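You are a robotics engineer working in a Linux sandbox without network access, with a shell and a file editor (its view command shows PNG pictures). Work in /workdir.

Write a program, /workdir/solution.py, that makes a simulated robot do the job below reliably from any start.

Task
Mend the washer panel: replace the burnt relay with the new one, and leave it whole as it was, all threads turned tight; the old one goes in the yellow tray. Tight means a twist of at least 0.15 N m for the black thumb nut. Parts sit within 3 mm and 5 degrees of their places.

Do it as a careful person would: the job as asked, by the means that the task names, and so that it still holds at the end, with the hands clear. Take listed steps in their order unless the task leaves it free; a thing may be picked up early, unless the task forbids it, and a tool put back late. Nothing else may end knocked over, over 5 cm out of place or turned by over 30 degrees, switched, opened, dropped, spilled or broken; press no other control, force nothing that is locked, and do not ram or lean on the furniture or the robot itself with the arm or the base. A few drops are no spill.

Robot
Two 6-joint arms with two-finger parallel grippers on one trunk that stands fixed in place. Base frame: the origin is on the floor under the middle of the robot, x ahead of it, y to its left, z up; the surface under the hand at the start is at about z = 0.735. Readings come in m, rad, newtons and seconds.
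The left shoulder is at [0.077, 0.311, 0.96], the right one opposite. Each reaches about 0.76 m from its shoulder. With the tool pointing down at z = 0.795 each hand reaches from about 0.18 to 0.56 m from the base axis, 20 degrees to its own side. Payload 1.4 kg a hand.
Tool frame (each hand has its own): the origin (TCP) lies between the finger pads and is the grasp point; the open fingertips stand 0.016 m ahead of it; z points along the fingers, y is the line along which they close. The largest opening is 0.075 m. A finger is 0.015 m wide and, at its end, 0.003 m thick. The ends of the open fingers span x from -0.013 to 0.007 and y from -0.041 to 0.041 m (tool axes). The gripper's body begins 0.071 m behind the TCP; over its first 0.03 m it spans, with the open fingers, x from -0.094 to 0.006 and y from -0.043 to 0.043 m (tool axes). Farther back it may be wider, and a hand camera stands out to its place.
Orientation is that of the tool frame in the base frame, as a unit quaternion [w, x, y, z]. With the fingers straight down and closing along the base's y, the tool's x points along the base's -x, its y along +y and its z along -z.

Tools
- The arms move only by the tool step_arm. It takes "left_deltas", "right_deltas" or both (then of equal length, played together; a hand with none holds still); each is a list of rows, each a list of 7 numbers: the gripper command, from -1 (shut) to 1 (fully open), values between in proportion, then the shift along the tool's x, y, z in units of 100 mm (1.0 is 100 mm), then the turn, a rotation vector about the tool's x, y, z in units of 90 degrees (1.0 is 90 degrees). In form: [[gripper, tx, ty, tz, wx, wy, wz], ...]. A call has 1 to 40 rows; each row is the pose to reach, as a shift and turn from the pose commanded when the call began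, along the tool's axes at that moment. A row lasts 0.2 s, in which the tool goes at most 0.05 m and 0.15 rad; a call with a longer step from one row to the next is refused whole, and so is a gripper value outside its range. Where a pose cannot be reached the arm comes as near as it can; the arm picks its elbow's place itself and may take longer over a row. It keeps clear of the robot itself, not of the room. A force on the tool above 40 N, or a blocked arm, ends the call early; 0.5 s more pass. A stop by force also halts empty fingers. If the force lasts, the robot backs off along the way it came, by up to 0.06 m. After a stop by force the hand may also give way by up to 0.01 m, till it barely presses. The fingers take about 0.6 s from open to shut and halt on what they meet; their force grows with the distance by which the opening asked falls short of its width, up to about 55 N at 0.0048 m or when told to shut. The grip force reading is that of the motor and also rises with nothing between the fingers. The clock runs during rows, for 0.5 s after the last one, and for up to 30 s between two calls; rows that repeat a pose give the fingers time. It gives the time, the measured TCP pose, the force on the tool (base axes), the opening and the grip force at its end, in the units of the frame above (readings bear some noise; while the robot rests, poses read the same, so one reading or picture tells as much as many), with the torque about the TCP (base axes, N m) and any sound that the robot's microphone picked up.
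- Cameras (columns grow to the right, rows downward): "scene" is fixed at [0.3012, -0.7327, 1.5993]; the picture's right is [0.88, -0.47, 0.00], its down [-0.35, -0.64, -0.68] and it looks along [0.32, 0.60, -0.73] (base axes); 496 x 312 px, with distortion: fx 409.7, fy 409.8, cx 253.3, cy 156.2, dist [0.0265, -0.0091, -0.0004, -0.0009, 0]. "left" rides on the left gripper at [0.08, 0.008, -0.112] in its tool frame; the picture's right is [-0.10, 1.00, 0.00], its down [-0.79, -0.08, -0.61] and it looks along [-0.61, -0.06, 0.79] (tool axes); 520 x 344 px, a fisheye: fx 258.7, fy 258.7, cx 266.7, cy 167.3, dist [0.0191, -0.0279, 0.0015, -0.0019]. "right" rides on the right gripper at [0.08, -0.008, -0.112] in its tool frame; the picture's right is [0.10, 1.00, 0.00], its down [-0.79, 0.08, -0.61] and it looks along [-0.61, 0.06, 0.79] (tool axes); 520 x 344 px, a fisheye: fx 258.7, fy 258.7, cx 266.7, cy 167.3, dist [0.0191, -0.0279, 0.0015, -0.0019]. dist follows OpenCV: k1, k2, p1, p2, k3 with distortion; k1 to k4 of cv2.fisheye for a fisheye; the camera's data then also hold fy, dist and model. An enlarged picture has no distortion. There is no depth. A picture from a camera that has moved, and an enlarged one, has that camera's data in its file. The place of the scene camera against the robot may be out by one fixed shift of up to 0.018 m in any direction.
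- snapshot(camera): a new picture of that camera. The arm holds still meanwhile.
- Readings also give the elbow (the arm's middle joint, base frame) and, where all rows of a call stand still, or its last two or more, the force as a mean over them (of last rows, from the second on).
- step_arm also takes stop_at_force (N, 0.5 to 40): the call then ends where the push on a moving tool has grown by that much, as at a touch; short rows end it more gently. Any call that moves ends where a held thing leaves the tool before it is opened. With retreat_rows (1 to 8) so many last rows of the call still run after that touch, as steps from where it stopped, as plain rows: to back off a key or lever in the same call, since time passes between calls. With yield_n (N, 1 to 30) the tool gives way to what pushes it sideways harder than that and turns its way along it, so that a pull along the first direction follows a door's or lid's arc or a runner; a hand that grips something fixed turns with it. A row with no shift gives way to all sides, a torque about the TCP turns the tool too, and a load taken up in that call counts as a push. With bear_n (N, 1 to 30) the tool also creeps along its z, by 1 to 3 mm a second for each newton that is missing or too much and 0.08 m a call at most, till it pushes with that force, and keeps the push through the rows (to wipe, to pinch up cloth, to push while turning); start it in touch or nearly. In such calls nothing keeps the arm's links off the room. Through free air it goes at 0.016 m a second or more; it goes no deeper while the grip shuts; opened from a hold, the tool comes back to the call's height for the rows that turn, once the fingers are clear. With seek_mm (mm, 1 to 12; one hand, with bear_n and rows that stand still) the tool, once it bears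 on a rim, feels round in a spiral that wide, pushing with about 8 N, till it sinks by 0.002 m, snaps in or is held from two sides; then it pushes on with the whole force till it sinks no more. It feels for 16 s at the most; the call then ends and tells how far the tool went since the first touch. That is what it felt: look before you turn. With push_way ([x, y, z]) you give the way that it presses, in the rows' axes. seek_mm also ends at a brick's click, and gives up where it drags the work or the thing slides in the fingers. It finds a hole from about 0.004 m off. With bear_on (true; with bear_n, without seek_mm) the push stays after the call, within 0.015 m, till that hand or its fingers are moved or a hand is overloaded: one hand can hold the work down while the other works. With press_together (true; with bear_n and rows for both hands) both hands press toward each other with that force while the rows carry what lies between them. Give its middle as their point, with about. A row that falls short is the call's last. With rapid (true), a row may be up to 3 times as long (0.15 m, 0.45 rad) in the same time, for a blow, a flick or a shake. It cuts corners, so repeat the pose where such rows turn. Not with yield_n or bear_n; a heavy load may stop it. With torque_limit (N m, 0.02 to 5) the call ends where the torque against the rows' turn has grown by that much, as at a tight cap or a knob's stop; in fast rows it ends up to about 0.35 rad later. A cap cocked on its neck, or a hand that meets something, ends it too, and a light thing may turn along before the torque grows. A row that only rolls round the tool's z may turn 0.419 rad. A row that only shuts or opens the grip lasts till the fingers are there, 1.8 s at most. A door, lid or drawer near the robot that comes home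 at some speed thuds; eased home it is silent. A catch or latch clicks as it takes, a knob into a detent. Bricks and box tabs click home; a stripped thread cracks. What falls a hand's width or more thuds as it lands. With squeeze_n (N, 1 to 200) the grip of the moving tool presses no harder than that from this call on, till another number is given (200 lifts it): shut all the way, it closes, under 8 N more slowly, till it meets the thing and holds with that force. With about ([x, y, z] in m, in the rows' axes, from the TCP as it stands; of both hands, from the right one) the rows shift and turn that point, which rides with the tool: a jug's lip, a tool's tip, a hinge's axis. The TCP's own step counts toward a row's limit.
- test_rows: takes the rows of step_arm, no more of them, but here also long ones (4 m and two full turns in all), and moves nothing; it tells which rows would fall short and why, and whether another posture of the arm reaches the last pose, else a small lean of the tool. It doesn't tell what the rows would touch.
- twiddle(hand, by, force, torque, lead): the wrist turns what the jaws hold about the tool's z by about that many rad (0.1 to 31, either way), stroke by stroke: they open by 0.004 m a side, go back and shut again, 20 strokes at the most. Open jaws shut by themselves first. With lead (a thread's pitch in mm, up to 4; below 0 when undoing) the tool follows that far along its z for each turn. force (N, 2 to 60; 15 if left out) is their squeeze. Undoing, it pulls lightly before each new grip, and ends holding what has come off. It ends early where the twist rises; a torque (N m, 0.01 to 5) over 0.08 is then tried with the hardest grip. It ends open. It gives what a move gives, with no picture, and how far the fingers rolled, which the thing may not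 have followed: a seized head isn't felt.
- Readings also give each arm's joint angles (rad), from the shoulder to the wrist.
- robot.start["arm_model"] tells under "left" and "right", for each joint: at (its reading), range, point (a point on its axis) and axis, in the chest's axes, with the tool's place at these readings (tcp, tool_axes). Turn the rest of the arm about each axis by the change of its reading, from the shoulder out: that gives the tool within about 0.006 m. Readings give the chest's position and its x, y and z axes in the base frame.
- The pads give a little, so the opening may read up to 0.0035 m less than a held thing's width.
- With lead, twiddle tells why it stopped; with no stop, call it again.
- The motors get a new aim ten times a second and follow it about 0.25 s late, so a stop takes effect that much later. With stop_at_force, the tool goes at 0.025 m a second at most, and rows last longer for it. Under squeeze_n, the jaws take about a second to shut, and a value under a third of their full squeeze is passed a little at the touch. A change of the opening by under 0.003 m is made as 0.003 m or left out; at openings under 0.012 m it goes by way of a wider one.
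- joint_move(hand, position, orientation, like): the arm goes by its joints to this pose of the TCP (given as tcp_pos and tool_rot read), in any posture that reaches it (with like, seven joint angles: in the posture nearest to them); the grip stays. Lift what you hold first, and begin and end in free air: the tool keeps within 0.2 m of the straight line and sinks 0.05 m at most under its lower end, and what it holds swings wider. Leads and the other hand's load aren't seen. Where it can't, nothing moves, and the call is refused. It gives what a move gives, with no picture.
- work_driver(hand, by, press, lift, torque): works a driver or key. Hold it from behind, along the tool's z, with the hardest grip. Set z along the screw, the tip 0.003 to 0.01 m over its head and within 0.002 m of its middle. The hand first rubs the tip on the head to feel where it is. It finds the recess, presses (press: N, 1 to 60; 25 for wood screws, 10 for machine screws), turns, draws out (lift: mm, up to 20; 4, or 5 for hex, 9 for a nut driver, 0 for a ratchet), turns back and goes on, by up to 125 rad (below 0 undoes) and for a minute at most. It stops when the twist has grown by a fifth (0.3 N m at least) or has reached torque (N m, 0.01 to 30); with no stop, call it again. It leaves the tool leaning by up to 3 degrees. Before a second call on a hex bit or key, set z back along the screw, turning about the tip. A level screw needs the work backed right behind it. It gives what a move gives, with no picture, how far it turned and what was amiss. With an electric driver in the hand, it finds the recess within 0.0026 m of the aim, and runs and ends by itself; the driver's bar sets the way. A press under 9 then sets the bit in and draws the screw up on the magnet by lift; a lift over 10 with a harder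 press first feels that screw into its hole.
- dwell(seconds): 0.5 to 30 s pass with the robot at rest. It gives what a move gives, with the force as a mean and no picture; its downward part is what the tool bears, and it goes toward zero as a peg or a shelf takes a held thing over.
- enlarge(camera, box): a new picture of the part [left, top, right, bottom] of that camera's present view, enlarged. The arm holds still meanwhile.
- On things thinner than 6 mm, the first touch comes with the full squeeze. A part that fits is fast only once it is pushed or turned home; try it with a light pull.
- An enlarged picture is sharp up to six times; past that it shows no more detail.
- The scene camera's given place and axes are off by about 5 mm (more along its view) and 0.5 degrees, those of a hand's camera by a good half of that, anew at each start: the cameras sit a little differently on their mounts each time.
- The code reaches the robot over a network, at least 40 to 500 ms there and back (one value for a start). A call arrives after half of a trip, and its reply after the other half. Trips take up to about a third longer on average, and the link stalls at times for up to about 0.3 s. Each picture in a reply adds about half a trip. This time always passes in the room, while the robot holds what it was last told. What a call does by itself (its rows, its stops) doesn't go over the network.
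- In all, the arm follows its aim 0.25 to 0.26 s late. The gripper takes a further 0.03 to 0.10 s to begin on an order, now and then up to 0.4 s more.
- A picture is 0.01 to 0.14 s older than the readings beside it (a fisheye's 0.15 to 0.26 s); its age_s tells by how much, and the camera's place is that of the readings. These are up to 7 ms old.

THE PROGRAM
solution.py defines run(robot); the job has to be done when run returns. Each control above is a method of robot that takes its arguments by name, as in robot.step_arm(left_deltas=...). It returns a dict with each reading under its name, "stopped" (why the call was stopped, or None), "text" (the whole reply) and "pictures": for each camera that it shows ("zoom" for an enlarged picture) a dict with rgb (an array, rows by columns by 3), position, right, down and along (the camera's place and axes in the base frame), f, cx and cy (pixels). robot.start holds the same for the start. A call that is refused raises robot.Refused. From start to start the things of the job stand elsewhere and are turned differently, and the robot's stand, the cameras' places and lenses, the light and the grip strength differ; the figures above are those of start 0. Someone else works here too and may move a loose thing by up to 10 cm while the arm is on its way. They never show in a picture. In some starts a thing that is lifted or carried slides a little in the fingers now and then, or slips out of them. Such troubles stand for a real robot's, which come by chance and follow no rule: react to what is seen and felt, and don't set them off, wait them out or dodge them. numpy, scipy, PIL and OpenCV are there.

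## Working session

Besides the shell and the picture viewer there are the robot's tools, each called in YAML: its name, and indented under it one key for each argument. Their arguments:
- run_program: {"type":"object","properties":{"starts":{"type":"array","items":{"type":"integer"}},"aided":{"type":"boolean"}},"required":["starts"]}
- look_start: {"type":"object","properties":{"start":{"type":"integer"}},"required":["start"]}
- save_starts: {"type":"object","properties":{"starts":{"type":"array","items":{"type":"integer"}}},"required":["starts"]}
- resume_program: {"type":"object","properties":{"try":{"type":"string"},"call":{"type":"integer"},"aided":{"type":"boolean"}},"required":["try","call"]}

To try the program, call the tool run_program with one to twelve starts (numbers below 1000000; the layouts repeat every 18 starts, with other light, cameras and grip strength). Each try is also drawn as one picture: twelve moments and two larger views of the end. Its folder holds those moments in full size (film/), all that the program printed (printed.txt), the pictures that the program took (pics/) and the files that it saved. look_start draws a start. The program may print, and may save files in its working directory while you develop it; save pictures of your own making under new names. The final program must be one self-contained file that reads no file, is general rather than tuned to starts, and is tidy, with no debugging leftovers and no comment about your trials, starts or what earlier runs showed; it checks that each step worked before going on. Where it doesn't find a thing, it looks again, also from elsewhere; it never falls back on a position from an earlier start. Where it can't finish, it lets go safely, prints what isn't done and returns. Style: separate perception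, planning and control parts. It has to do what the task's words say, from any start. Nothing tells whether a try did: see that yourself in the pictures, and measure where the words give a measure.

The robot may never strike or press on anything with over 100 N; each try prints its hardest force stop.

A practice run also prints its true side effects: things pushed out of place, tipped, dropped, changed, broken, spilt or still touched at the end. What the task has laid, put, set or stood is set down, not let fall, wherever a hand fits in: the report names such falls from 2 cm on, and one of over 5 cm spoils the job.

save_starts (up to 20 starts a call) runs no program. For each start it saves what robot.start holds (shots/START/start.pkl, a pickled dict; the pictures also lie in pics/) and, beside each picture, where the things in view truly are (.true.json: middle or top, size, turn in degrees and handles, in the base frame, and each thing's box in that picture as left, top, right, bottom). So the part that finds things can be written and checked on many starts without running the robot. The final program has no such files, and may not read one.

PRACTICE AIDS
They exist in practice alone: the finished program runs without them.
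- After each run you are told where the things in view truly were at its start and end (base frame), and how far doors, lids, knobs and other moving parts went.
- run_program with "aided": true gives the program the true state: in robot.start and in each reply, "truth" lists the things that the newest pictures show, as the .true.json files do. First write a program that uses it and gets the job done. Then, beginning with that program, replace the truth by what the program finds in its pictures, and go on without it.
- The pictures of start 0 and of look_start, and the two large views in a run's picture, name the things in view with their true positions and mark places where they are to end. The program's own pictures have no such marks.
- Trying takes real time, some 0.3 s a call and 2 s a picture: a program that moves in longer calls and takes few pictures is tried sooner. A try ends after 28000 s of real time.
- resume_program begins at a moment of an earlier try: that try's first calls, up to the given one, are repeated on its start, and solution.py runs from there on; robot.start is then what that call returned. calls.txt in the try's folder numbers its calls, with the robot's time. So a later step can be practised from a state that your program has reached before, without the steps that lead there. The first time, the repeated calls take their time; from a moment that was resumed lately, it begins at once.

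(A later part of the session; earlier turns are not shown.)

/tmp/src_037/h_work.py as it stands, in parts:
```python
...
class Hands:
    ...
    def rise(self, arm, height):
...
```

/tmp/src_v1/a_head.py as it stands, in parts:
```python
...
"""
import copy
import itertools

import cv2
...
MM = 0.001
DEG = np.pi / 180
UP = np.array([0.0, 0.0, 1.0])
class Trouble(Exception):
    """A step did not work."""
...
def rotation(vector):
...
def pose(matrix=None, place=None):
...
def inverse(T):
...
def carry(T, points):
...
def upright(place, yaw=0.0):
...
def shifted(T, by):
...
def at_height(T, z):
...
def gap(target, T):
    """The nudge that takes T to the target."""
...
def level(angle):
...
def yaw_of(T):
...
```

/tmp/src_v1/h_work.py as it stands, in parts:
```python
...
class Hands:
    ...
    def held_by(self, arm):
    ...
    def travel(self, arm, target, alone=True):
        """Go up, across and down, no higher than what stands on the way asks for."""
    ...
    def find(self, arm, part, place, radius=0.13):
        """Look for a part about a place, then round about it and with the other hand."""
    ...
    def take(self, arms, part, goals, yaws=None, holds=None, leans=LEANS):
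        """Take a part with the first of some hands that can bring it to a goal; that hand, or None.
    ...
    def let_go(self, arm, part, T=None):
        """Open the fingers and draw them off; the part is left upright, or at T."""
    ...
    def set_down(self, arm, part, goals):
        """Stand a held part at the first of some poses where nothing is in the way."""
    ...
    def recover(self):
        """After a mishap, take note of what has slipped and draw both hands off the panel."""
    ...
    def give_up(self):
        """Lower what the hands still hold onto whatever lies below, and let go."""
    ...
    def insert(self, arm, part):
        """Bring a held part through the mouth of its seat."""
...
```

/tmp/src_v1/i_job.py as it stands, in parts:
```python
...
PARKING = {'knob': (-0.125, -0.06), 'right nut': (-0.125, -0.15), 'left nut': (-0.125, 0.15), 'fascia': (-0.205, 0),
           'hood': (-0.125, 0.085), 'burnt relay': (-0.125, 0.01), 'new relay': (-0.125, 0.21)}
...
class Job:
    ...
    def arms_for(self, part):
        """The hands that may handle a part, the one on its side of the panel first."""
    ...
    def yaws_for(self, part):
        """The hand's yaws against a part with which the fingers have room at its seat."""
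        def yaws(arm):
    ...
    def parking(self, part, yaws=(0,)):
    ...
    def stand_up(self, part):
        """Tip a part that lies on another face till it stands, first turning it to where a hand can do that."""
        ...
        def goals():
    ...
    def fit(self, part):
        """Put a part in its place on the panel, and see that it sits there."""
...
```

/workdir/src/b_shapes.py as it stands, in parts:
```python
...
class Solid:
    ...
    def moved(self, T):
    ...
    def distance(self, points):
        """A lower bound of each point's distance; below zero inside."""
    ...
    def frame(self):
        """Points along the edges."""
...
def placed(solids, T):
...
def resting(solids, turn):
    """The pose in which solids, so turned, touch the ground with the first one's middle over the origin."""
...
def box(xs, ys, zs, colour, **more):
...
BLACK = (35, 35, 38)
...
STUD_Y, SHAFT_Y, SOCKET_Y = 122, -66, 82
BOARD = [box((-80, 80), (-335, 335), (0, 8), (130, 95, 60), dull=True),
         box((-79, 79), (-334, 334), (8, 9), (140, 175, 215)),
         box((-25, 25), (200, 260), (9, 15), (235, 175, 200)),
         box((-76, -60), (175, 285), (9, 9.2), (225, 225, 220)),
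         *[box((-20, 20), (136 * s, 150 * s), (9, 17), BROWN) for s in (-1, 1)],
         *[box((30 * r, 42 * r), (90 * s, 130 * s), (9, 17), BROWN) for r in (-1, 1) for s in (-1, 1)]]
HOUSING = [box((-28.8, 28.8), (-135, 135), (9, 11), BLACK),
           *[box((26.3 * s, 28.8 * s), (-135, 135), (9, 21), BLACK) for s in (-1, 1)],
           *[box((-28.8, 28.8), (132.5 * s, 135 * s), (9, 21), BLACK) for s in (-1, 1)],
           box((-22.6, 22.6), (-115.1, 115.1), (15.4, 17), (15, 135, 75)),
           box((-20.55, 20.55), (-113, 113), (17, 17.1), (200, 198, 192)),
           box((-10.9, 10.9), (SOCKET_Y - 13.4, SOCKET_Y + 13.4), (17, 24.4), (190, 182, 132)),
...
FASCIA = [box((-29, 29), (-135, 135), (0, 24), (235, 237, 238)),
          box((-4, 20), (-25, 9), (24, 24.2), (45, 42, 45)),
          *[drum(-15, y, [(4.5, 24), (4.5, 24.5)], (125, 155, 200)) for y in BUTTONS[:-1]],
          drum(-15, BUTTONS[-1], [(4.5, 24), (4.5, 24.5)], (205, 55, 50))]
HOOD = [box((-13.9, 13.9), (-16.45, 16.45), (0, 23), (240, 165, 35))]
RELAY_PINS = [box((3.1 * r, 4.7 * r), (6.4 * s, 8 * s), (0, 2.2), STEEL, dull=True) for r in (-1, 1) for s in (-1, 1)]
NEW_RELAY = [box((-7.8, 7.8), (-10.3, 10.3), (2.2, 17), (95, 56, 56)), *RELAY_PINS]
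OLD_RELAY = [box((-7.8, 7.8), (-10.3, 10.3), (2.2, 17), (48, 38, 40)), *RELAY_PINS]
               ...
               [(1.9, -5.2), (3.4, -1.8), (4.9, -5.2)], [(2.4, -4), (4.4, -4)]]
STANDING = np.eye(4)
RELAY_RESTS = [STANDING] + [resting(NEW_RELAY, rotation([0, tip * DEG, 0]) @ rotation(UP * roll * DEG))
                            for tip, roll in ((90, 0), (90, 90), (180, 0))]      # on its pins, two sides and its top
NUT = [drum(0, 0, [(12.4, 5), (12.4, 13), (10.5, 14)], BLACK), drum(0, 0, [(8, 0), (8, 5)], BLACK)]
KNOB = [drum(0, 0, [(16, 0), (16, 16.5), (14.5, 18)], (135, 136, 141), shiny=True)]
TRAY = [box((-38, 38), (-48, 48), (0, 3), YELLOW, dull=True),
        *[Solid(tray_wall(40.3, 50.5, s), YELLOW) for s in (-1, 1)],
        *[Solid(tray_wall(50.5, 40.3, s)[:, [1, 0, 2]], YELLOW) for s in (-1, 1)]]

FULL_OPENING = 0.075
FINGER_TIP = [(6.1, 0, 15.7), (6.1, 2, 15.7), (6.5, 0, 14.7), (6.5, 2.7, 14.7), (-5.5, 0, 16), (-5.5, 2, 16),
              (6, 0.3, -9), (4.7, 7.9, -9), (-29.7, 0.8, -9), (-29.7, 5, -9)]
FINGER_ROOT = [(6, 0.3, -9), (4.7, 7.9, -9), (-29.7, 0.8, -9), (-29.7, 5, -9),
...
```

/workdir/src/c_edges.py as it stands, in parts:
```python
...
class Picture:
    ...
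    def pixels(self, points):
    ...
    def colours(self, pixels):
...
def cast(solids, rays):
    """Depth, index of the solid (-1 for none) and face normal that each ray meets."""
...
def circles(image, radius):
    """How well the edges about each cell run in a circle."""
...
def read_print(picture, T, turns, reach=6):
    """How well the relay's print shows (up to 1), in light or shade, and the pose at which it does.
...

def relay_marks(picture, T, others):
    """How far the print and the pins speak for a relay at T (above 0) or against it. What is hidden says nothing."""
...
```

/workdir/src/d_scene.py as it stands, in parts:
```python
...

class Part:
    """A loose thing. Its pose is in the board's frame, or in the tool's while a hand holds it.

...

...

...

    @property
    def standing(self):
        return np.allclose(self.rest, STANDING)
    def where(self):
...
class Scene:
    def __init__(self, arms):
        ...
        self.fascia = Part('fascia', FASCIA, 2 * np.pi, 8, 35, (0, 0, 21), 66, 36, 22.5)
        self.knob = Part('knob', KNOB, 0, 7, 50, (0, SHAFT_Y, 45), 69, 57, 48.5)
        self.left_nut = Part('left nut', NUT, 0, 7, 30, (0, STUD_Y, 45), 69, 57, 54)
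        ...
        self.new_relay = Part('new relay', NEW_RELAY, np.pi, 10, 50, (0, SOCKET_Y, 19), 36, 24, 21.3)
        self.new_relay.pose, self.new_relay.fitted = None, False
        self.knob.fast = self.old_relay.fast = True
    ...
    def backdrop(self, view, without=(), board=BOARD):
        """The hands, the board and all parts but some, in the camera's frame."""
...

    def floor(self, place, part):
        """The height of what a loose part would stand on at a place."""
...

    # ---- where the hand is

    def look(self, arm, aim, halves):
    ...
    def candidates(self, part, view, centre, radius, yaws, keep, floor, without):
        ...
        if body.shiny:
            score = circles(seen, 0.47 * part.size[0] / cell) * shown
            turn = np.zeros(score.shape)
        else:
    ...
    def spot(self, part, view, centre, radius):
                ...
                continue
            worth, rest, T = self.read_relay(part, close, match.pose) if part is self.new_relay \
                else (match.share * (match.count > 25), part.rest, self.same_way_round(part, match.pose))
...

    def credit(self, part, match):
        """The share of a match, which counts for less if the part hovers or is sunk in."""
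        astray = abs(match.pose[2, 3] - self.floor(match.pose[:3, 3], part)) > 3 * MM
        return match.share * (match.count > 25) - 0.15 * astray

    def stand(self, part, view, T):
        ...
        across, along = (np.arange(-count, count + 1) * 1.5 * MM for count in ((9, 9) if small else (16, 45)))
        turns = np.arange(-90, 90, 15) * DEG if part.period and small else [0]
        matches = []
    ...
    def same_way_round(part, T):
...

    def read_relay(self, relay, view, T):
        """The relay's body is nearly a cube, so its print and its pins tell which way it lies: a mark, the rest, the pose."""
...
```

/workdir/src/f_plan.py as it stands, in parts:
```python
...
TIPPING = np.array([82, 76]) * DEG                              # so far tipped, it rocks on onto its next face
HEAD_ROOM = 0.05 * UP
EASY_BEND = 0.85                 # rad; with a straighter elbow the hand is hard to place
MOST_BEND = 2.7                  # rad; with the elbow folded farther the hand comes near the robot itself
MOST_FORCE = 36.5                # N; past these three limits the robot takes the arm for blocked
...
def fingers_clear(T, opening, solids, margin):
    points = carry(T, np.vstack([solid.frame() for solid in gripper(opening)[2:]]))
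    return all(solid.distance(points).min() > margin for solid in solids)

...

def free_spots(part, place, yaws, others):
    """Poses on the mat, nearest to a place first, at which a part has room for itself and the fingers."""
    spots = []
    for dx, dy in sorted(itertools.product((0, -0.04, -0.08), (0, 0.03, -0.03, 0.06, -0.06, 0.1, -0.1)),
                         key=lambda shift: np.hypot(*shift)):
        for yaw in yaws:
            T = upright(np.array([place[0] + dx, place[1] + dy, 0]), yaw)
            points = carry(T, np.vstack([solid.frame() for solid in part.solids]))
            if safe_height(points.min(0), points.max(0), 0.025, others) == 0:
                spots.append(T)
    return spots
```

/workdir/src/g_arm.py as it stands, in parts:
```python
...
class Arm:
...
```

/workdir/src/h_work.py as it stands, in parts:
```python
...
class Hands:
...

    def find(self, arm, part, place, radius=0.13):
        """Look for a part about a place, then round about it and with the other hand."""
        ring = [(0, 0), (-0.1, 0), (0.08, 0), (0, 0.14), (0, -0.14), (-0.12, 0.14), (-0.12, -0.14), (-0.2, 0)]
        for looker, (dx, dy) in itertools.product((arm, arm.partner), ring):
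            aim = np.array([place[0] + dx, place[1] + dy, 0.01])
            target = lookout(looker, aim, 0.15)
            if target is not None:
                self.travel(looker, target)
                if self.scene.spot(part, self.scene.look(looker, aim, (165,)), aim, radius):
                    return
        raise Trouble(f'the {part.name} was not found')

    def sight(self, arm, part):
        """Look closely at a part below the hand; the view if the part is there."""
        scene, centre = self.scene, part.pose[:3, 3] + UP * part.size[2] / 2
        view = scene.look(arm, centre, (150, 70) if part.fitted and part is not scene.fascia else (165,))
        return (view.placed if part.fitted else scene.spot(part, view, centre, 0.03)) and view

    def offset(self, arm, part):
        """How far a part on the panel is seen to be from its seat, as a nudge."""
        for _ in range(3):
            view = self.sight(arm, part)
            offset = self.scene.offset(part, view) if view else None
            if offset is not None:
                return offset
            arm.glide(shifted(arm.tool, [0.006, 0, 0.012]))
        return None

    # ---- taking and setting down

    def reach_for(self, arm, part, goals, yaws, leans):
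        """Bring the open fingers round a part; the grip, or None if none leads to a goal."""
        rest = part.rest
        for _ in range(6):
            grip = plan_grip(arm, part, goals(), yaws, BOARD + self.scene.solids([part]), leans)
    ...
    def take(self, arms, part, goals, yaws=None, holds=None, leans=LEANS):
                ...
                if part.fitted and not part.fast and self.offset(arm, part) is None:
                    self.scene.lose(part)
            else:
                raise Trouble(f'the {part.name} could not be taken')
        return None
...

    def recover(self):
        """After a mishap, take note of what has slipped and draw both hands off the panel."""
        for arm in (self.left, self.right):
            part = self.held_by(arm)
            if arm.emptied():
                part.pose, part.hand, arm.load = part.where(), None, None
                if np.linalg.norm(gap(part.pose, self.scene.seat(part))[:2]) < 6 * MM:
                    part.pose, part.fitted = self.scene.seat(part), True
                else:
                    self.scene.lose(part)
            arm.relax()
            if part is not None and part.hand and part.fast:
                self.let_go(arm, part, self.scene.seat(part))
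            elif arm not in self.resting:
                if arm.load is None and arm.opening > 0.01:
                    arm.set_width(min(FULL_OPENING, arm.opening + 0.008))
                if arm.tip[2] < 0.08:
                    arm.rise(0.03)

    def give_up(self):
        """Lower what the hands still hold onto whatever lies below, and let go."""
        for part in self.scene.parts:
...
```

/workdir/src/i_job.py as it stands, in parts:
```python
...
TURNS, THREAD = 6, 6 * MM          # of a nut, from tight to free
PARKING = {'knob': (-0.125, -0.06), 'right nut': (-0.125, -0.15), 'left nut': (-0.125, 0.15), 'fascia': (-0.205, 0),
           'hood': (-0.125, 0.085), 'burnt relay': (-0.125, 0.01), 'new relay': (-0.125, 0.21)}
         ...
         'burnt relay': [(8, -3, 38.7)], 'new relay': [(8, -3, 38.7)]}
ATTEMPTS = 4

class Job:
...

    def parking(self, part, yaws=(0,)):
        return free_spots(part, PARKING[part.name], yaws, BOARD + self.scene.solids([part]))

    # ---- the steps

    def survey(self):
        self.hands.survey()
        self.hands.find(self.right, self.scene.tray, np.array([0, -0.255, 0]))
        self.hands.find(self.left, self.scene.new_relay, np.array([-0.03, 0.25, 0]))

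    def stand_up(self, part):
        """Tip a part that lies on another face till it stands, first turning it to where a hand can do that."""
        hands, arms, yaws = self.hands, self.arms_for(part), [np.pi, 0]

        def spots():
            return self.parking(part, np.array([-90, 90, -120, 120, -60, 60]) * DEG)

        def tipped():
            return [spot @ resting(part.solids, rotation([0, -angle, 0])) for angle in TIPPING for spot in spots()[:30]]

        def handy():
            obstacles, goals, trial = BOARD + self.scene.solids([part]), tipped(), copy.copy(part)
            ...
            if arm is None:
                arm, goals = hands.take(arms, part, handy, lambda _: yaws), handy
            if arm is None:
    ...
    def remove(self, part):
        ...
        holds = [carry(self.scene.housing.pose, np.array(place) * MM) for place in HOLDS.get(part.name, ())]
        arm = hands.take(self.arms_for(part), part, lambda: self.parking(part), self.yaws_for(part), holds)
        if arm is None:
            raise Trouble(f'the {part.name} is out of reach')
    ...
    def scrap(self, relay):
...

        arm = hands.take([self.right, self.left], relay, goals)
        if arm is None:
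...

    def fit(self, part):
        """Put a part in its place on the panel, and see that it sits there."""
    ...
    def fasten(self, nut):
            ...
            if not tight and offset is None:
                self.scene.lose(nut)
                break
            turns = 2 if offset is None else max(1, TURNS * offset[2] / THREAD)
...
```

View /tmp/m.png

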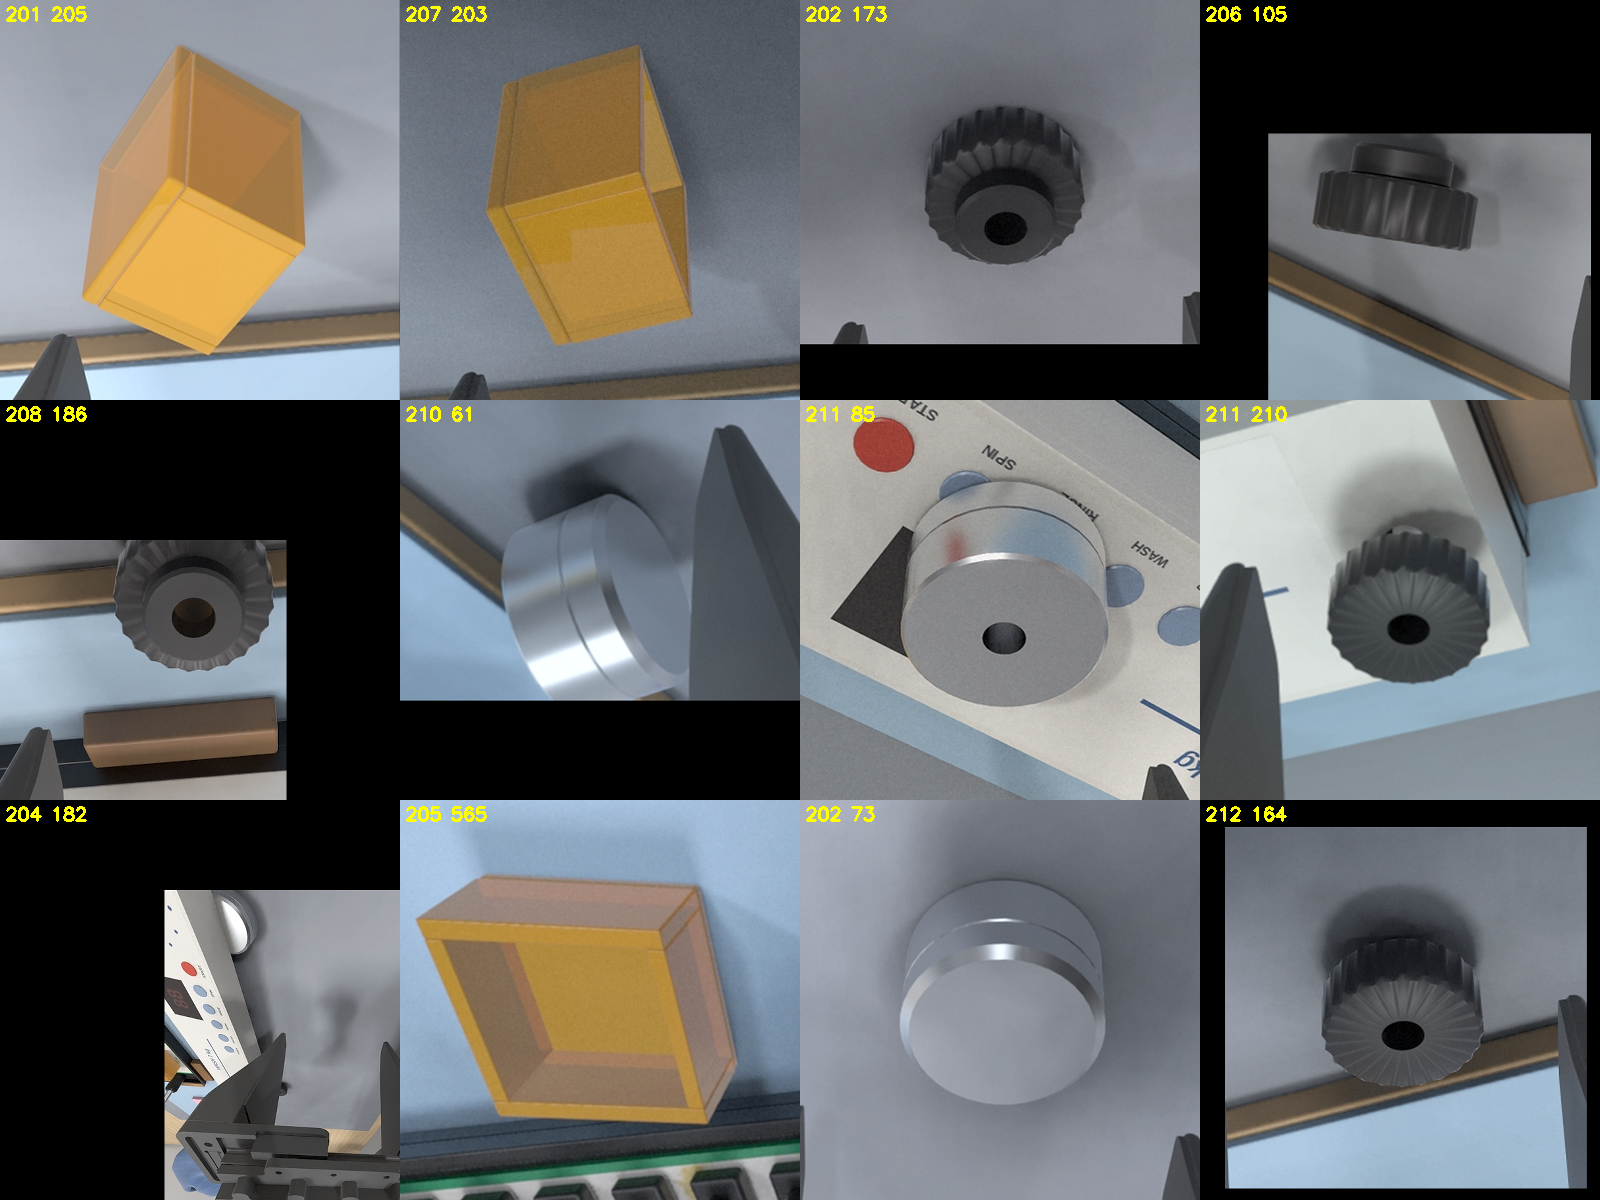

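```bash
cd /workdir; cp -r src /tmp/src_v2; cat > /tmp/e1.py <<'E'
import sys;sys.path.insert(0,'/workdir/tools')
from ed import *
# ---------------- shapes
sub('b_shapes.py',"""HOUSING = [box((-28.8, 28.8), (-135, 135), (9, 11), BLACK),
""","""HOUSING = [box((-22.6, 22.6), (-115.1, 115.1), (15.4, 17), (15, 135, 75)),
           box((-28.8, 28.8), (-135, 135), (9, 11), BLACK),
""")
sub('b_shapes.py',"""           box((-22.6, 22.6), (-115.1, 115.1), (15.4, 17), (15, 135, 75)),
           box((-20.55""","""           box((-20.55""")
between('b_shapes.py',"STANDING = np.eye(4)","NUT = [","")
sub('b_shapes.py',"""
FULL_OPENING = 0.075
""","""
STANDING = np.eye(4)
BOX_RESTS = [(90, 0), (90, 90), (180, 0)]        # degrees by which a part is tipped, and rolled before, when it lies
KNOB_RESTS = [(90, 0), (180, 0)]
NUT_RESTS = [(48.6, 0), *KNOB_RESTS]
BORE = np.array([3 * level(angle) for angle in np.arange(16) * np.pi / 8]) * MM           # the edges of openings
HOOD_MOUTH = np.array([(x * s, y * s, 0) for s in (-1, 1) for k in (-0.6, -0.2, 0.2, 0.6)
                       for x, y in ((11.4, 14 * k), (11.4 * k, 14))]) * MM

FULL_OPENING = 0.075
""")
# ---------------- marks
between('c_edges.py',"def relay_marks(",None,'''def facing(T, point, way=1):
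    """How well, from 0 to 1, the camera sees a face of a part at T that looks up (1) or down (-1)."""
    sight = carry(T, point)
    return np.clip(5 * (-way * T[:3, 2] @ sight / np.linalg.norm(sight) - 0.15), 0, 1)


def relay_marks(picture, T, others):
    """How far the print and the pins speak for a relay at T (above 0) or against it. What is hidden says nothing."""
    pins = np.array([pin.points.mean(0) - UP * 0.6 * MM for pin in RELAY_PINS])
    spots = pins[:, None] + np.array(list(itertools.product((-0.4, 0, 0.4), (-0.5, 0, 0.5), (-0.3, 0.3)))) * MM
    left, middle, right = (picture.colours(picture.pixels(carry(T, spots + [0, aside * MM, 0]))).mean(-1) + 5
                           for aside in (-2.2, 0, 2.2))
    contrast = np.log(middle / np.maximum(left, right)).max(1)
    pins = carry(T, pins)
    shown = cast(placed(NEW_RELAY[:1], T) + others, pins / pins[:, 2:])[0] > pins[:, 2]
    legible = np.clip((read_print(picture, T, (0, np.pi))[0] - 0.5) / 0.6, -0.5, 0.5)
    return facing(T, UP * 17 * MM) * legible + np.mean(shown * (np.clip(contrast / 0.3, 0, 1) - 0.5))


def opening_marks(edge, height, through, picture, T, others):
    """The same for a part with an opening in its bottom, which may go through to its top."""
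    outward, worth = edge / np.linalg.norm(edge, axis=1)[:, None] * 1.3 * MM, 0.0
    for z, way, sign in ((0, -1, 1), (height, 1, 1 if through else -1)):
        points = carry(T, np.array([edge - outward, edge + outward]) + UP * z)
        inner, outer = np.log(picture.colours(picture.pixels(points)) + 10)
        shown = cast(others, points[0] / points[0, :, 2:])[0] > points[0, :, 2]
        worth += sign * facing(T, UP * z, way) * np.mean(shown * (np.clip((outer - inner)[:, 0] / 0.25, 0, 1) - 0.5))
    return worth
''')
sub('a_head.py',"import copy\n","import copy\nimport functools\n")
# ---------------- scene
between('d_scene.py',"class Part:","    @property\n    def standing",'''FLAT = [0.002, 0.002, 0.0005, 0.002, 0.002, 0.05]        # how far a matched pose may stray: of a part on a level face,
ASKEW = [0.006, 0.006, 0.008, 0.15, 0.15, 0.05]          # and of one that has fallen across something


class Part:
    """A loose thing. Its pose is in the board's frame, or in the tool's while a hand holds it.

    It looks the same after a turn by period, and the fingertips take it at the height hold.
    Home is its seat in the housing. Let down there from the height clear, it first meets the
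    seat at the height mouth, and it has gone in once it is lower than depth. Lengths are given in mm.
    It is fitted while it is in its seat, and fast while a push fit holds it there.
    Once it has fallen, it may lie in any of its rests, which its marks tell apart.
    """

    def __init__(self, name, shape, period, hold=0, squeeze=0, home=None, clear=0, mouth=0, depth=0, rests=(), marks=None):
        self.name, self.shape, self.symmetry, self.squeeze, self.marks = name, shape, period, squeeze, marks
        self.handle, self.clear, self.mouth, self.depth = UP * hold * MM, clear * MM, mouth * MM, depth * MM
        self.rests = [STANDING] + [resting(shape, rotation([0, tip * DEG, 0]) @ rotation(UP * roll * DEG))
                                   for tip, roll in rests]
        self.pose = self.home = None if home is None else upright(np.array(home) * MM)
        self.fitted, self.fast, self.fallen = home is not None, False, False
        self.hand = None
        self.lay(STANDING)

    def lay(self, rest):
        """Take the part to rest on a certain face. Its pose is then that of its shape so turned."""
        self.rest, self.solids, self.tip = rest, placed(self.shape, rest), np.arccos(np.clip(rest[2, 2], -1, 1))
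        self.hold = min(carry(rest, self.handle)[2], self.handle[2])
        self.size = np.ptp(np.vstack([solid.points for solid in self.solids]), axis=0)
        self.period = self.symmetry or 2 * np.pi * (np.sin(self.tip) > 0.1)

''')
between('d_scene.py',"        self.knob = Part(","        self.new_relay.pose,",'''        self.knob = Part('knob', KNOB, 0, 7, 50, (0, SHAFT_Y, 45), 69, 57, 48.5, KNOB_RESTS,
                         functools.partial(opening_marks, BORE, 18 * MM, False))
        self.left_nut, self.right_nut = (Part(name, NUT, 0, 7, 30, (0, y, 45), 69, 57, 54, NUT_RESTS,
                                              functools.partial(opening_marks, BORE, 14 * MM, True))
                                         for name, y in (('left nut', STUD_Y), ('right nut', -STUD_Y)))
        self.hood = Part('hood', HOOD, np.pi, 11, 18, (0, SOCKET_Y, 17), 45, 24.5, 18.5, BOX_RESTS,
                         functools.partial(opening_marks, HOOD_MOUTH, 23 * MM, False))
        self.old_relay = Part('burnt relay', OLD_RELAY, np.pi, 10, 50, (0, SOCKET_Y, 19), 36, 24, 21.3, BOX_RESTS)
        self.new_relay = Part('new relay', NEW_RELAY, np.pi, 10, 50, (0, SOCKET_Y, 19), 36, 24, 21.3, BOX_RESTS, relay_marks)
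''')
between('d_scene.py',"    def floor(self","    # ---- where the hand is",'''    def bases(self, part):
        """The broad solids that a loose part may stand on, each with the height of its top."""
        solids = BOARD + [base.solids[0].moved(base.where()) for base in (self.housing, self.fascia, self.tray)
                          if base is not part and base.pose is not None]
        return [(solid, solid.points[:, 2].max()) for solid in solids]

    def floor(self, place, part):
        """The height of what a loose part would stand on at a place."""
        return max([0.0] + [top for solid, top in self.bases(part) if solid.distance(np.r_[place[:2], top]) < 1e-6])

    def lose(self, part):
        """A part has fallen; the search for it will begin below where it was."""
        part.fitted, part.fallen = False, True
        part.pose = upright([*part.pose[:2, 3], self.floor(part.pose[:3, 3], part)], yaw_of(part.pose))

''')
sub('d_scene.py',"""            score = circles(seen, 0.47 * part.size[0] / cell) * shown
            turn = np.zeros(score.shape)""","""            score = circles(seen, 0.47 * part.size[1] / cell) * shown
            turn = np.full(score.shape, yaws[0])""")
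between('d_scene.py',"            worth, rest, T = self.read_relay(","    def credit(",'''            if part.fallen or part is self.new_relay:
                worth, rest, T = self.read_rest(part, close, match.pose)
            else:
                worth, rest, T = match.share * (match.count > 25), part.rest, self.same_way_round(part, match.pose)
            if worth > mark:
                mark, best = worth, (rest, T if part.fallen else upright(T[:3, 3], yaw_of(T)))
            if mark > 0.7:
                break
        if best is not None:
            part.lay(best[0])
            part.pose = best[1]
        return best is not None

    def footings(self, part, view, T):
        """The poses in which a part shows about where it would at T, on whatever lies there."""
        sight = T[:3, 3] + UP * part.size[2] - inverse(view.board)[:3, 3]
        poses = [shifted(T, sight * (height - T[2, 3]) / sight[2]) for height in {0, *dict(self.bases(part)).values()}]
        return [P for P in poses if any(abs(self.floor(P[:3, 3] + 0.01 * level(k * np.pi / 2), part) - P[2, 3]) < 1e-6
                                        for k in range(4))] or [T]

''')
sub('d_scene.py',"turns = np.arange(-90, 90, 15) * DEG if part.period and small else [0]","turns = np.arange(-part.period / 2, part.period / 2, 15 * DEG) if part.period and small else [0]")
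between('d_scene.py',"    def read_relay(",None,'''    def guesses(self, part, view, T):
        """The poses that a part which shows about T may have in its present rest."""
        if part is self.new_relay and part.standing:
            legible, printed = read_print(view.pictures[0], view.board @ T, np.arange(0, 360, 6) * DEG, 70)
            if legible > 0.65:
                return self.footings(part, view, inverse(view.board) @ printed)
        guess = self.same_way_round(part, self.stand(part, view, T).pose)
        turns = np.arange(4) * np.pi / 2 if part.period and part.size[1] < FULL_OPENING else [0]
        return [guess @ upright([0, 0, 0], turn) for turn in turns]

    def read_rest(self, part, view, T):
        """Tell how a part lies by its outline and its marks: the worth of the best reading, its rest and its pose."""
        others, before, found = self.backdrop(view, [part]), part.rest, []
        for rest in sorted(part.rests, key=lambda rest: not np.allclose(rest, before)):
            part.lay(rest)
            for guess, freedom in itertools.product(self.guesses(part, view, T), [FLAT] + [ASKEW] * part.fallen):
                match = self.measure(part, view, guess, freedom[:5] + [freedom[5] if part.period else 1e-5], (8, 6, 5))
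                marks = part.marks(view.pictures[0], view.board @ match.pose @ rest, others) if part.marks else 0
                worth = self.credit(part, match) + 0.8 * marks + 0.05 * (not found)
                found.append((worth * (match.share > 0.6 or marks > 0.3), rest, match.pose))
            worth, rest, best = max(found, key=lambda entry: entry[0])
            if worth > 1.1:
                break
        part.lay(before)
        return worth, rest, best
''')
sub('d_scene.py','''        """The share of a match, which counts for less if the part hovers or is sunk in."""
        astray = abs(match.pose[2, 3] - self.floor(match.pose[:3, 3], part)) > 3 * MM
        return match.share * (match.count > 25) - 0.15 * astray''','''        """The share of a match, which counts for less if the part hovers, is sunk in or leans."""
        hovers = abs(match.pose[2, 3] - self.floor(match.pose[:3, 3], part)) > 3 * MM
        return match.share * (match.count > 25) - 0.15 * (hovers or match.pose[2, 2] < np.cos(2 * DEG))''')
# ---------------- planning
sub('f_plan.py',"    return all(solid.distance(points).min() > margin for solid in solids)","    return points[:, 2].min() > margin and all(solid.distance(points).min() > margin for solid in solids)")
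between('f_plan.py',"def free_spots(",None,'''def free_spots(part, place, yaws, others):
    """Poses, nearest to a place first, at which a part has level room for itself and the fingers."""
    spots, outline = [], np.vstack([solid.frame() for solid in part.solids])
    for dx, dy in sorted(itertools.product((0, -0.04, -0.08, -0.14), (0, 0.03, -0.03, 0.06, -0.06, 0.1, -0.1)),
                         key=lambda shift: np.hypot(2 * shift[0], shift[1])):
        centre = np.array([place[0] + dx, place[1] + dy, 0])
        height = safe_height(centre, centre, 0, others)
        for yaw in yaws if height < 0.01 and abs(centre[1]) < MAT_END else ():
            T = upright(centre + UP * height, yaw)
            points = carry(T, outline)
            if safe_height(points.min(0), points.max(0), 0.022, others) == height:
                spots.append(T)
    return spots
''')
sub('f_plan.py',"HEAD_ROOM = 0.05 * UP\n","HEAD_ROOM = 0.05 * UP\nMAT_END = 0.315                  # m to either side within which parts may be set down\n")
E
python3 /tmp/e1.py; cat > /tmp/e2.py <<'E'
import sys;sys.path.insert(0,'/workdir/tools')
from ed import *
between('h_work.py',"    def find(self","    def sight(",'''    def find(self, arm, part, place, radius=0.13):
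        """Look for a part about a place, then round about it and with the other hand."""
        ring = [(0, 0), (-0.1, 0), (0.08, 0), (0, 0.14), (0, -0.14), (-0.12, 0.14), (-0.12, -0.14), (-0.2, 0)]
        for looker, (dx, dy) in itertools.product((arm, arm.partner), ring):
            aim = np.array([place[0] + dx, place[1] + dy, max(place[2], 0.01)])
            target = lookout(looker, aim, 0.15)
            if target is not None:
                if looker.load is None:
                    looker.width = FULL_OPENING
                self.travel(looker, target)
                if self.scene.spot(part, self.scene.look(looker, aim, (165,)), aim, radius):
                    return
        part.fallen = part.pose is not None
        raise Trouble(f'the {part.name} was not found')

    def seek(self, arm, part):
        """Look for a part that has fallen."""
        self.scene.lose(part)
        self.find(arm, part, part.pose[:3, 3])

    def retrace(self, arm, part):
        """See whether a part that has slipped is in its seat; else look for it."""
        seat = self.scene.seat(part)
        target = lookout(arm, seat[:3, 3], 0.06)
        if part.standing and target is not None and np.linalg.norm(gap(part.pose, seat)[:2]) < 0.02:
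            part.pose, part.fitted = seat, True
            self.travel(arm, target)
            offset = self.offset(arm, part)
            if offset is not None:
                part.pose = shifted(self.scene.seat(part), UP * offset[2])
                return
        self.seek(arm, part)

''')
sub('h_work.py',"""                    self.scene.lose(part)
            else:
                raise Trouble(f'the {part.name} could not be taken')""","""                    self.seek(arm, part)
            else:
                raise Trouble(f'the {part.name} could not be taken')""")
between('h_work.py',"    def recover(self","    def give_up(",'''    def recover(self):
        """After a mishap, draw both hands off the panel and look for what has slipped."""
        slipped = []
        for arm in (self.left, self.right):
            part = self.held_by(arm)
            if arm.emptied():
                part.pose, part.hand, arm.load = self.scene.seat(part) if part.fast else part.where(), None, None
                slipped += [(arm, part)] * (not part.fast)
            arm.relax()
            if part is not None and part.hand and part.fast:
                self.let_go(arm, part, self.scene.seat(part))
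            elif arm not in self.resting:
                if arm.load is None and arm.opening > 0.01:
                    arm.set_width(min(FULL_OPENING, arm.opening + 0.008))
                if arm.tip[2] < 0.08:
                    arm.rise(0.03)
        for arm, part in slipped:
            arm.width = FULL_OPENING
            self.retrace(arm, part)

''')
between('i_job.py',"PARKING = ","HOLDS = ","""PARKING = {'right nut': (-0.125, -0.245), 'knob': (-0.125, -0.185), 'fascia': (-0.14, 0), 'burnt relay': (-0.062, -0.01),
           'left nut': (-0.125, 0.182), 'hood': (-0.125, 0.24), 'new relay': (-0.125, 0.24)}
""")
sub('i_job.py',"ATTEMPTS = 4","ATTEMPTS = 5")
between('i_job.py',"    def parking(","    # ---- the steps",'''    def parking(self, part, yaws=(0,)):
        """Poses at which a part may be set down, in the order of preference. The fascia's room is kept free."""
        kept = [] if part is self.scene.fascia else placed(FASCIA, upright([*PARKING['fascia'], 0]))
        return free_spots(part, PARKING[part.name], yaws, BOARD + kept + self.scene.solids([part]))

    def fetch(self, arms, part, goals, yaws=None):
        """Take a part with a hand that can bring it to a goal, first moving it to a handier place if need be."""
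        def spots():
            return self.parking(part, np.array([0, 25, -25, 50, -50]) * DEG)

        for _ in range(3):
            arm = self.hands.take(arms, part, goals, yaws)
            if arm is not None:
                return arm
            arm = self.hands.take(arms, part, spots)
            if arm is None:
                break
            self.hands.set_down(arm, part, spots())
        raise Trouble(f'the {part.name} is out of reach')

''')
sub('i_job.py',"""            return [spot @ resting(part.solids, rotation([0, -angle, 0])) for angle in TIPPING for spot in spots()[:30]]""",
"""            return [spot @ resting(part.solids, rotation([0, -min(angle, part.tip), 0]))
                    for angle in TIPPING for spot in spots()[:30]]""")
sub('i_job.py',"arm, goals = hands.take(arms, part, handy, lambda _: yaws), handy","arm, goals = hands.take(arms, part, handy), handy")
sub('i_job.py',"""        arm = hands.take(self.arms_for(part), part, lambda: self.parking(part), self.yaws_for(part), holds)
""","""        yaws = self.yaws_for(part) if part.fitted else None
        arm = hands.take(self.arms_for(part), part, lambda: self.parking(part), yaws, holds)
""")
between('i_job.py',"        arm = hands.take([self.right, self.left], relay, goals)","    def fit(",'''        def inside():
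            return np.abs(carry(inverse(tray.pose), relay.pose[:3, 3])[:2]).max() < 0.032

        if inside() and hands.sight(self.right, relay) and inside():
            return
        arm = self.fetch([self.right, self.left], relay, goals)
        for _ in range(4):
            before = tray.pose[:3, 3]
            targets = [at_height(goal, 0.05) @ inverse(relay.pose) for goal in goals()]
            hands.travel(arm, next(filter(arm.reaches, targets), targets[0]))
            if not hands.sight(arm, tray):
                hands.find(arm, tray, before)
            elif np.linalg.norm(tray.pose[:3, 3] - before) < 0.015:
                hands.set_down(arm, relay, goals())
                if hands.sight(arm, relay) and inside():
                    return
                break
        raise Trouble('the burnt relay is not in the tray')

    def bring(self, part):
        """Take a part from where it stands and let it down into its seat; the hand that holds it."""
        self.stand_up(part)
        arm = self.fetch(self.arms_for(part), part, lambda: [self.scene.seat(part)], self.yaws_for(part))
        part.fitted = False
        self.hands.insert(arm, part)
        return arm

''')
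sub('i_job.py',"                self.scene.lose(nut)\n","                hands.seek(arm, nut)\n")
E
python3 /tmp/e2.py; bash tools/build.sh; grep -n "RELAY_RESTS\|read_relay" src/* dev/*
```

```text
  2156  13483 108222 solution.pygrep: dev/__pycache__: Is a directory
grep: dev/old_src: Is a directory
```

```bash
cd /workdir; wc -l src/*.py solution.py; grep -n "RELAY_RESTS\|read_relay" src/*.py dev/*.py; grep -n "def seek\|def retrace\|def read_rest\|def fetch\|def bases" src/*.py; ls /tmp/*.py /tmp/*.pkl | tr '\n' ' '; cat /tmp/lr.py
```

```text
   107 src/a_head.py
   143 src/b_shapes.py
   307 src/c_edges.py
   337 src/d_scene.py
   126 src/e_model.py
   172 src/f_plan.py
   261 src/g_arm.py
   448 src/h_work.py
   247 src/i_job.py
  2156 solution.py
  4304 total
src/d_scene.py:93:    def bases(self, part):
src/d_scene.py:323:    def read_rest(self, part, view, T):
src/h_work.py:104:    def seek(self, arm, part):
src/h_work.py:109:    def retrace(self, arm, part):
src/i_job.py:59:    def fetch(self, arms, part, goals, yaws=None):
/tmp/D.pkl /tmp/a.py /tmp/an.py /tmp/an2.py /tmp/b.py /tmp/b1.py /tmp/b2.py /tmp/ba.pkl /tmp/ba2.pkl /tmp/c.py /tmp/coll.py /tmp/coll2.py /tmp/cue.py /tmp/d.py /tmp/dr.py /tmp/e.py /tmp/e1.py /tmp/e2.py /tmp/f.py /tmp/f1.py /tmp/f2.py /tmp/f3.py /tmp/f4.py /tmp/g.py /tmp/j.py /tmp/k.py /tmp/l2.py /tmp/lm.py /tmp/lr.py /tmp/mont.py /tmp/o.py /tmp/p.py /tmp/p1.py /tmp/p2.py /tmp/p3.py /tmp/pp.py /tmp/relay_views.pkl /tmp/res.pkl /tmp/s.py /tmp/sl.py /tmp/solution_v1.py /tmp/t.py /tmp/t1.py /tmp/t2.py /tmp/t3.py /tmp/v.py import sys;sys.path.insert(0,'/workdir/dev')
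from core import *
import core
D=pickle.load(open('/tmp/relay_views.pkl','rb'))
for run,n,sc,v,e in D[int(sys.argv[1])::2]:
    for p in v.pictures+e['after']: p.rgb=p.rgb.astype(np.float32)
    p=sc.new_relay;centre=e['scene']['aim'];p.lay(STANDING)
    yaws=np.arange(-90,90,5)*DEG
    for T in sc.candidates(p,v,centre,0.15 if abs(centre[2]-.01)<1e-6 else 0.05,yaws,2,sc.floor(centre,p),[p]):
        aim=carry(v.board@T,UP*p.size[2]/2)
        pics=[q for q in e['after'] if np.linalg.norm(q.pixels(aim)-260)<120]
        if not pics: continue
        close=View(v.arm,pics[:1]);m=sc.stand(p,close,T)
        t0=time.time();w,rest,T2=sc.read_relay(p,close,m.pose)
        k=[i for i,r in enumerate(RELAY_RESTS) if r is rest][0]
        print(run,n,mm(m.pose[:3,3]),round(m.share,2),m.count,'->',round(w,2),k,mm(T2[:3,3]),round(yaw_of(T2)/DEG),round(read_print(pics[0],close.board@T,np.arange(0,360,6)*DEG,70)[0],2),round(read_print(pics[0],close.board@T2@rest,[0])[0],2),round(time.time()-t0,1),flush=True)
        break
```

```bash
cd /workdir; for r in runs/042_*; do echo "== $r"; grep -n "DROP" $r/dev.txt | cut -c1-120; done; ls -la runs/042_start201/log.pkl
```

```text
== runs/042_start200
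99:>>>> DROP (('new relay', 'set_down'), 0.591749991237122) at [-107.5  221.7   43.5]
108:>>>> DROP (('new relay', 'insert'), 0.26976665234023534) at [-90.3 227.5  88.1]
== runs/042_start201
24:>>>> DROP (('knob', 'set_down'), 0.6250533403032278) at [-127.7  -61.6   47. ]
75:>>>> DROP (('hood', 'set_down'), 0.5410272401251756) at [-125.8   84.9   77.6]
== runs/042_start202
26:>>>> DROP (('knob', 'set_down'), 0.39794888287506336) at [-126.1  -60.7   82.3]
62:>>>> DROP (('left nut', 'set_down'), 0.5332234858540984) at [-124.4  149.9   71.9]
== runs/042_start204
25:>>>> DROP (('knob', 'set_down'), 0.5251499318376115) at [-126.9  -60.6   72.8]
65:>>>> DROP (('fascia', 'set_down'), 0.375650315233353) at [-173.8   -0.3   83.1]
== runs/042_start205
25:>>>> DROP (('knob', 'set_down'), 0.4863819679582797) at [-126.   -60.4   79.7]
104:>>>> DROP (('new relay', 'set_down'), 0.2783985533542297) at [ -8.6 254.6  45.1]
196:>>>> DROP (('hood', 'insert'), 0.6737092086514889) at [ 0.6 82.1 87.8]
== runs/042_start206
39:>>>> DROP (('right nut', 'set_down'), 0.5440333665107911) at [-124.2 -149.5   72.3]
== runs/042_start207
25:>>>> DROP (('knob', 'set_down'), 0.41738216023895924) at [-124.8  -59.9   81. ]
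78:>>>> DROP (('hood', 'set_down'), 0.5856533803458375) at [-125.8   85.1   79.6]
== runs/042_start208
51:>>>> DROP (('left nut', 'set_down'), 0.3076968966798662) at [-105.4  145.8   82. ]
== runs/042_start210
25:>>>> DROP (('knob', 'set_down'), 0.20664496992460202) at [-87.6 -58.   92.2]
== runs/042_start211
25:>>>> DROP (('knob', 'set_down'), 0.2263130145718131) at [-84.2 -57.5  90.1]
66:>>>> DROP (('left nut', 'set_down'), 0.1990270273381855) at [-63.5 136.3  82.2]
== runs/042_start212
38:>>>> DROP (('right nut', 'set_down'), 0.4596231940275849) at [-125.1 -150.    77.9]
59:>>>> DROP (('left nut', 'set_down'), 0.44524357683023796) at [-124.3  149.8   78.9]
== runs/042_start214
51:>>>> DROP (('left nut', 'set_down'), 0.6706148314884368) at [-123.4  149.5   37.2]
105:>>>> DROP (('new relay', 'insert'), 0.4965556316775033) at [ -4.4 165.2  85.6]
-rw-r--r-- 1 agent agent 51238376 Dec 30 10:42 runs/042_start201/log.pkl
```

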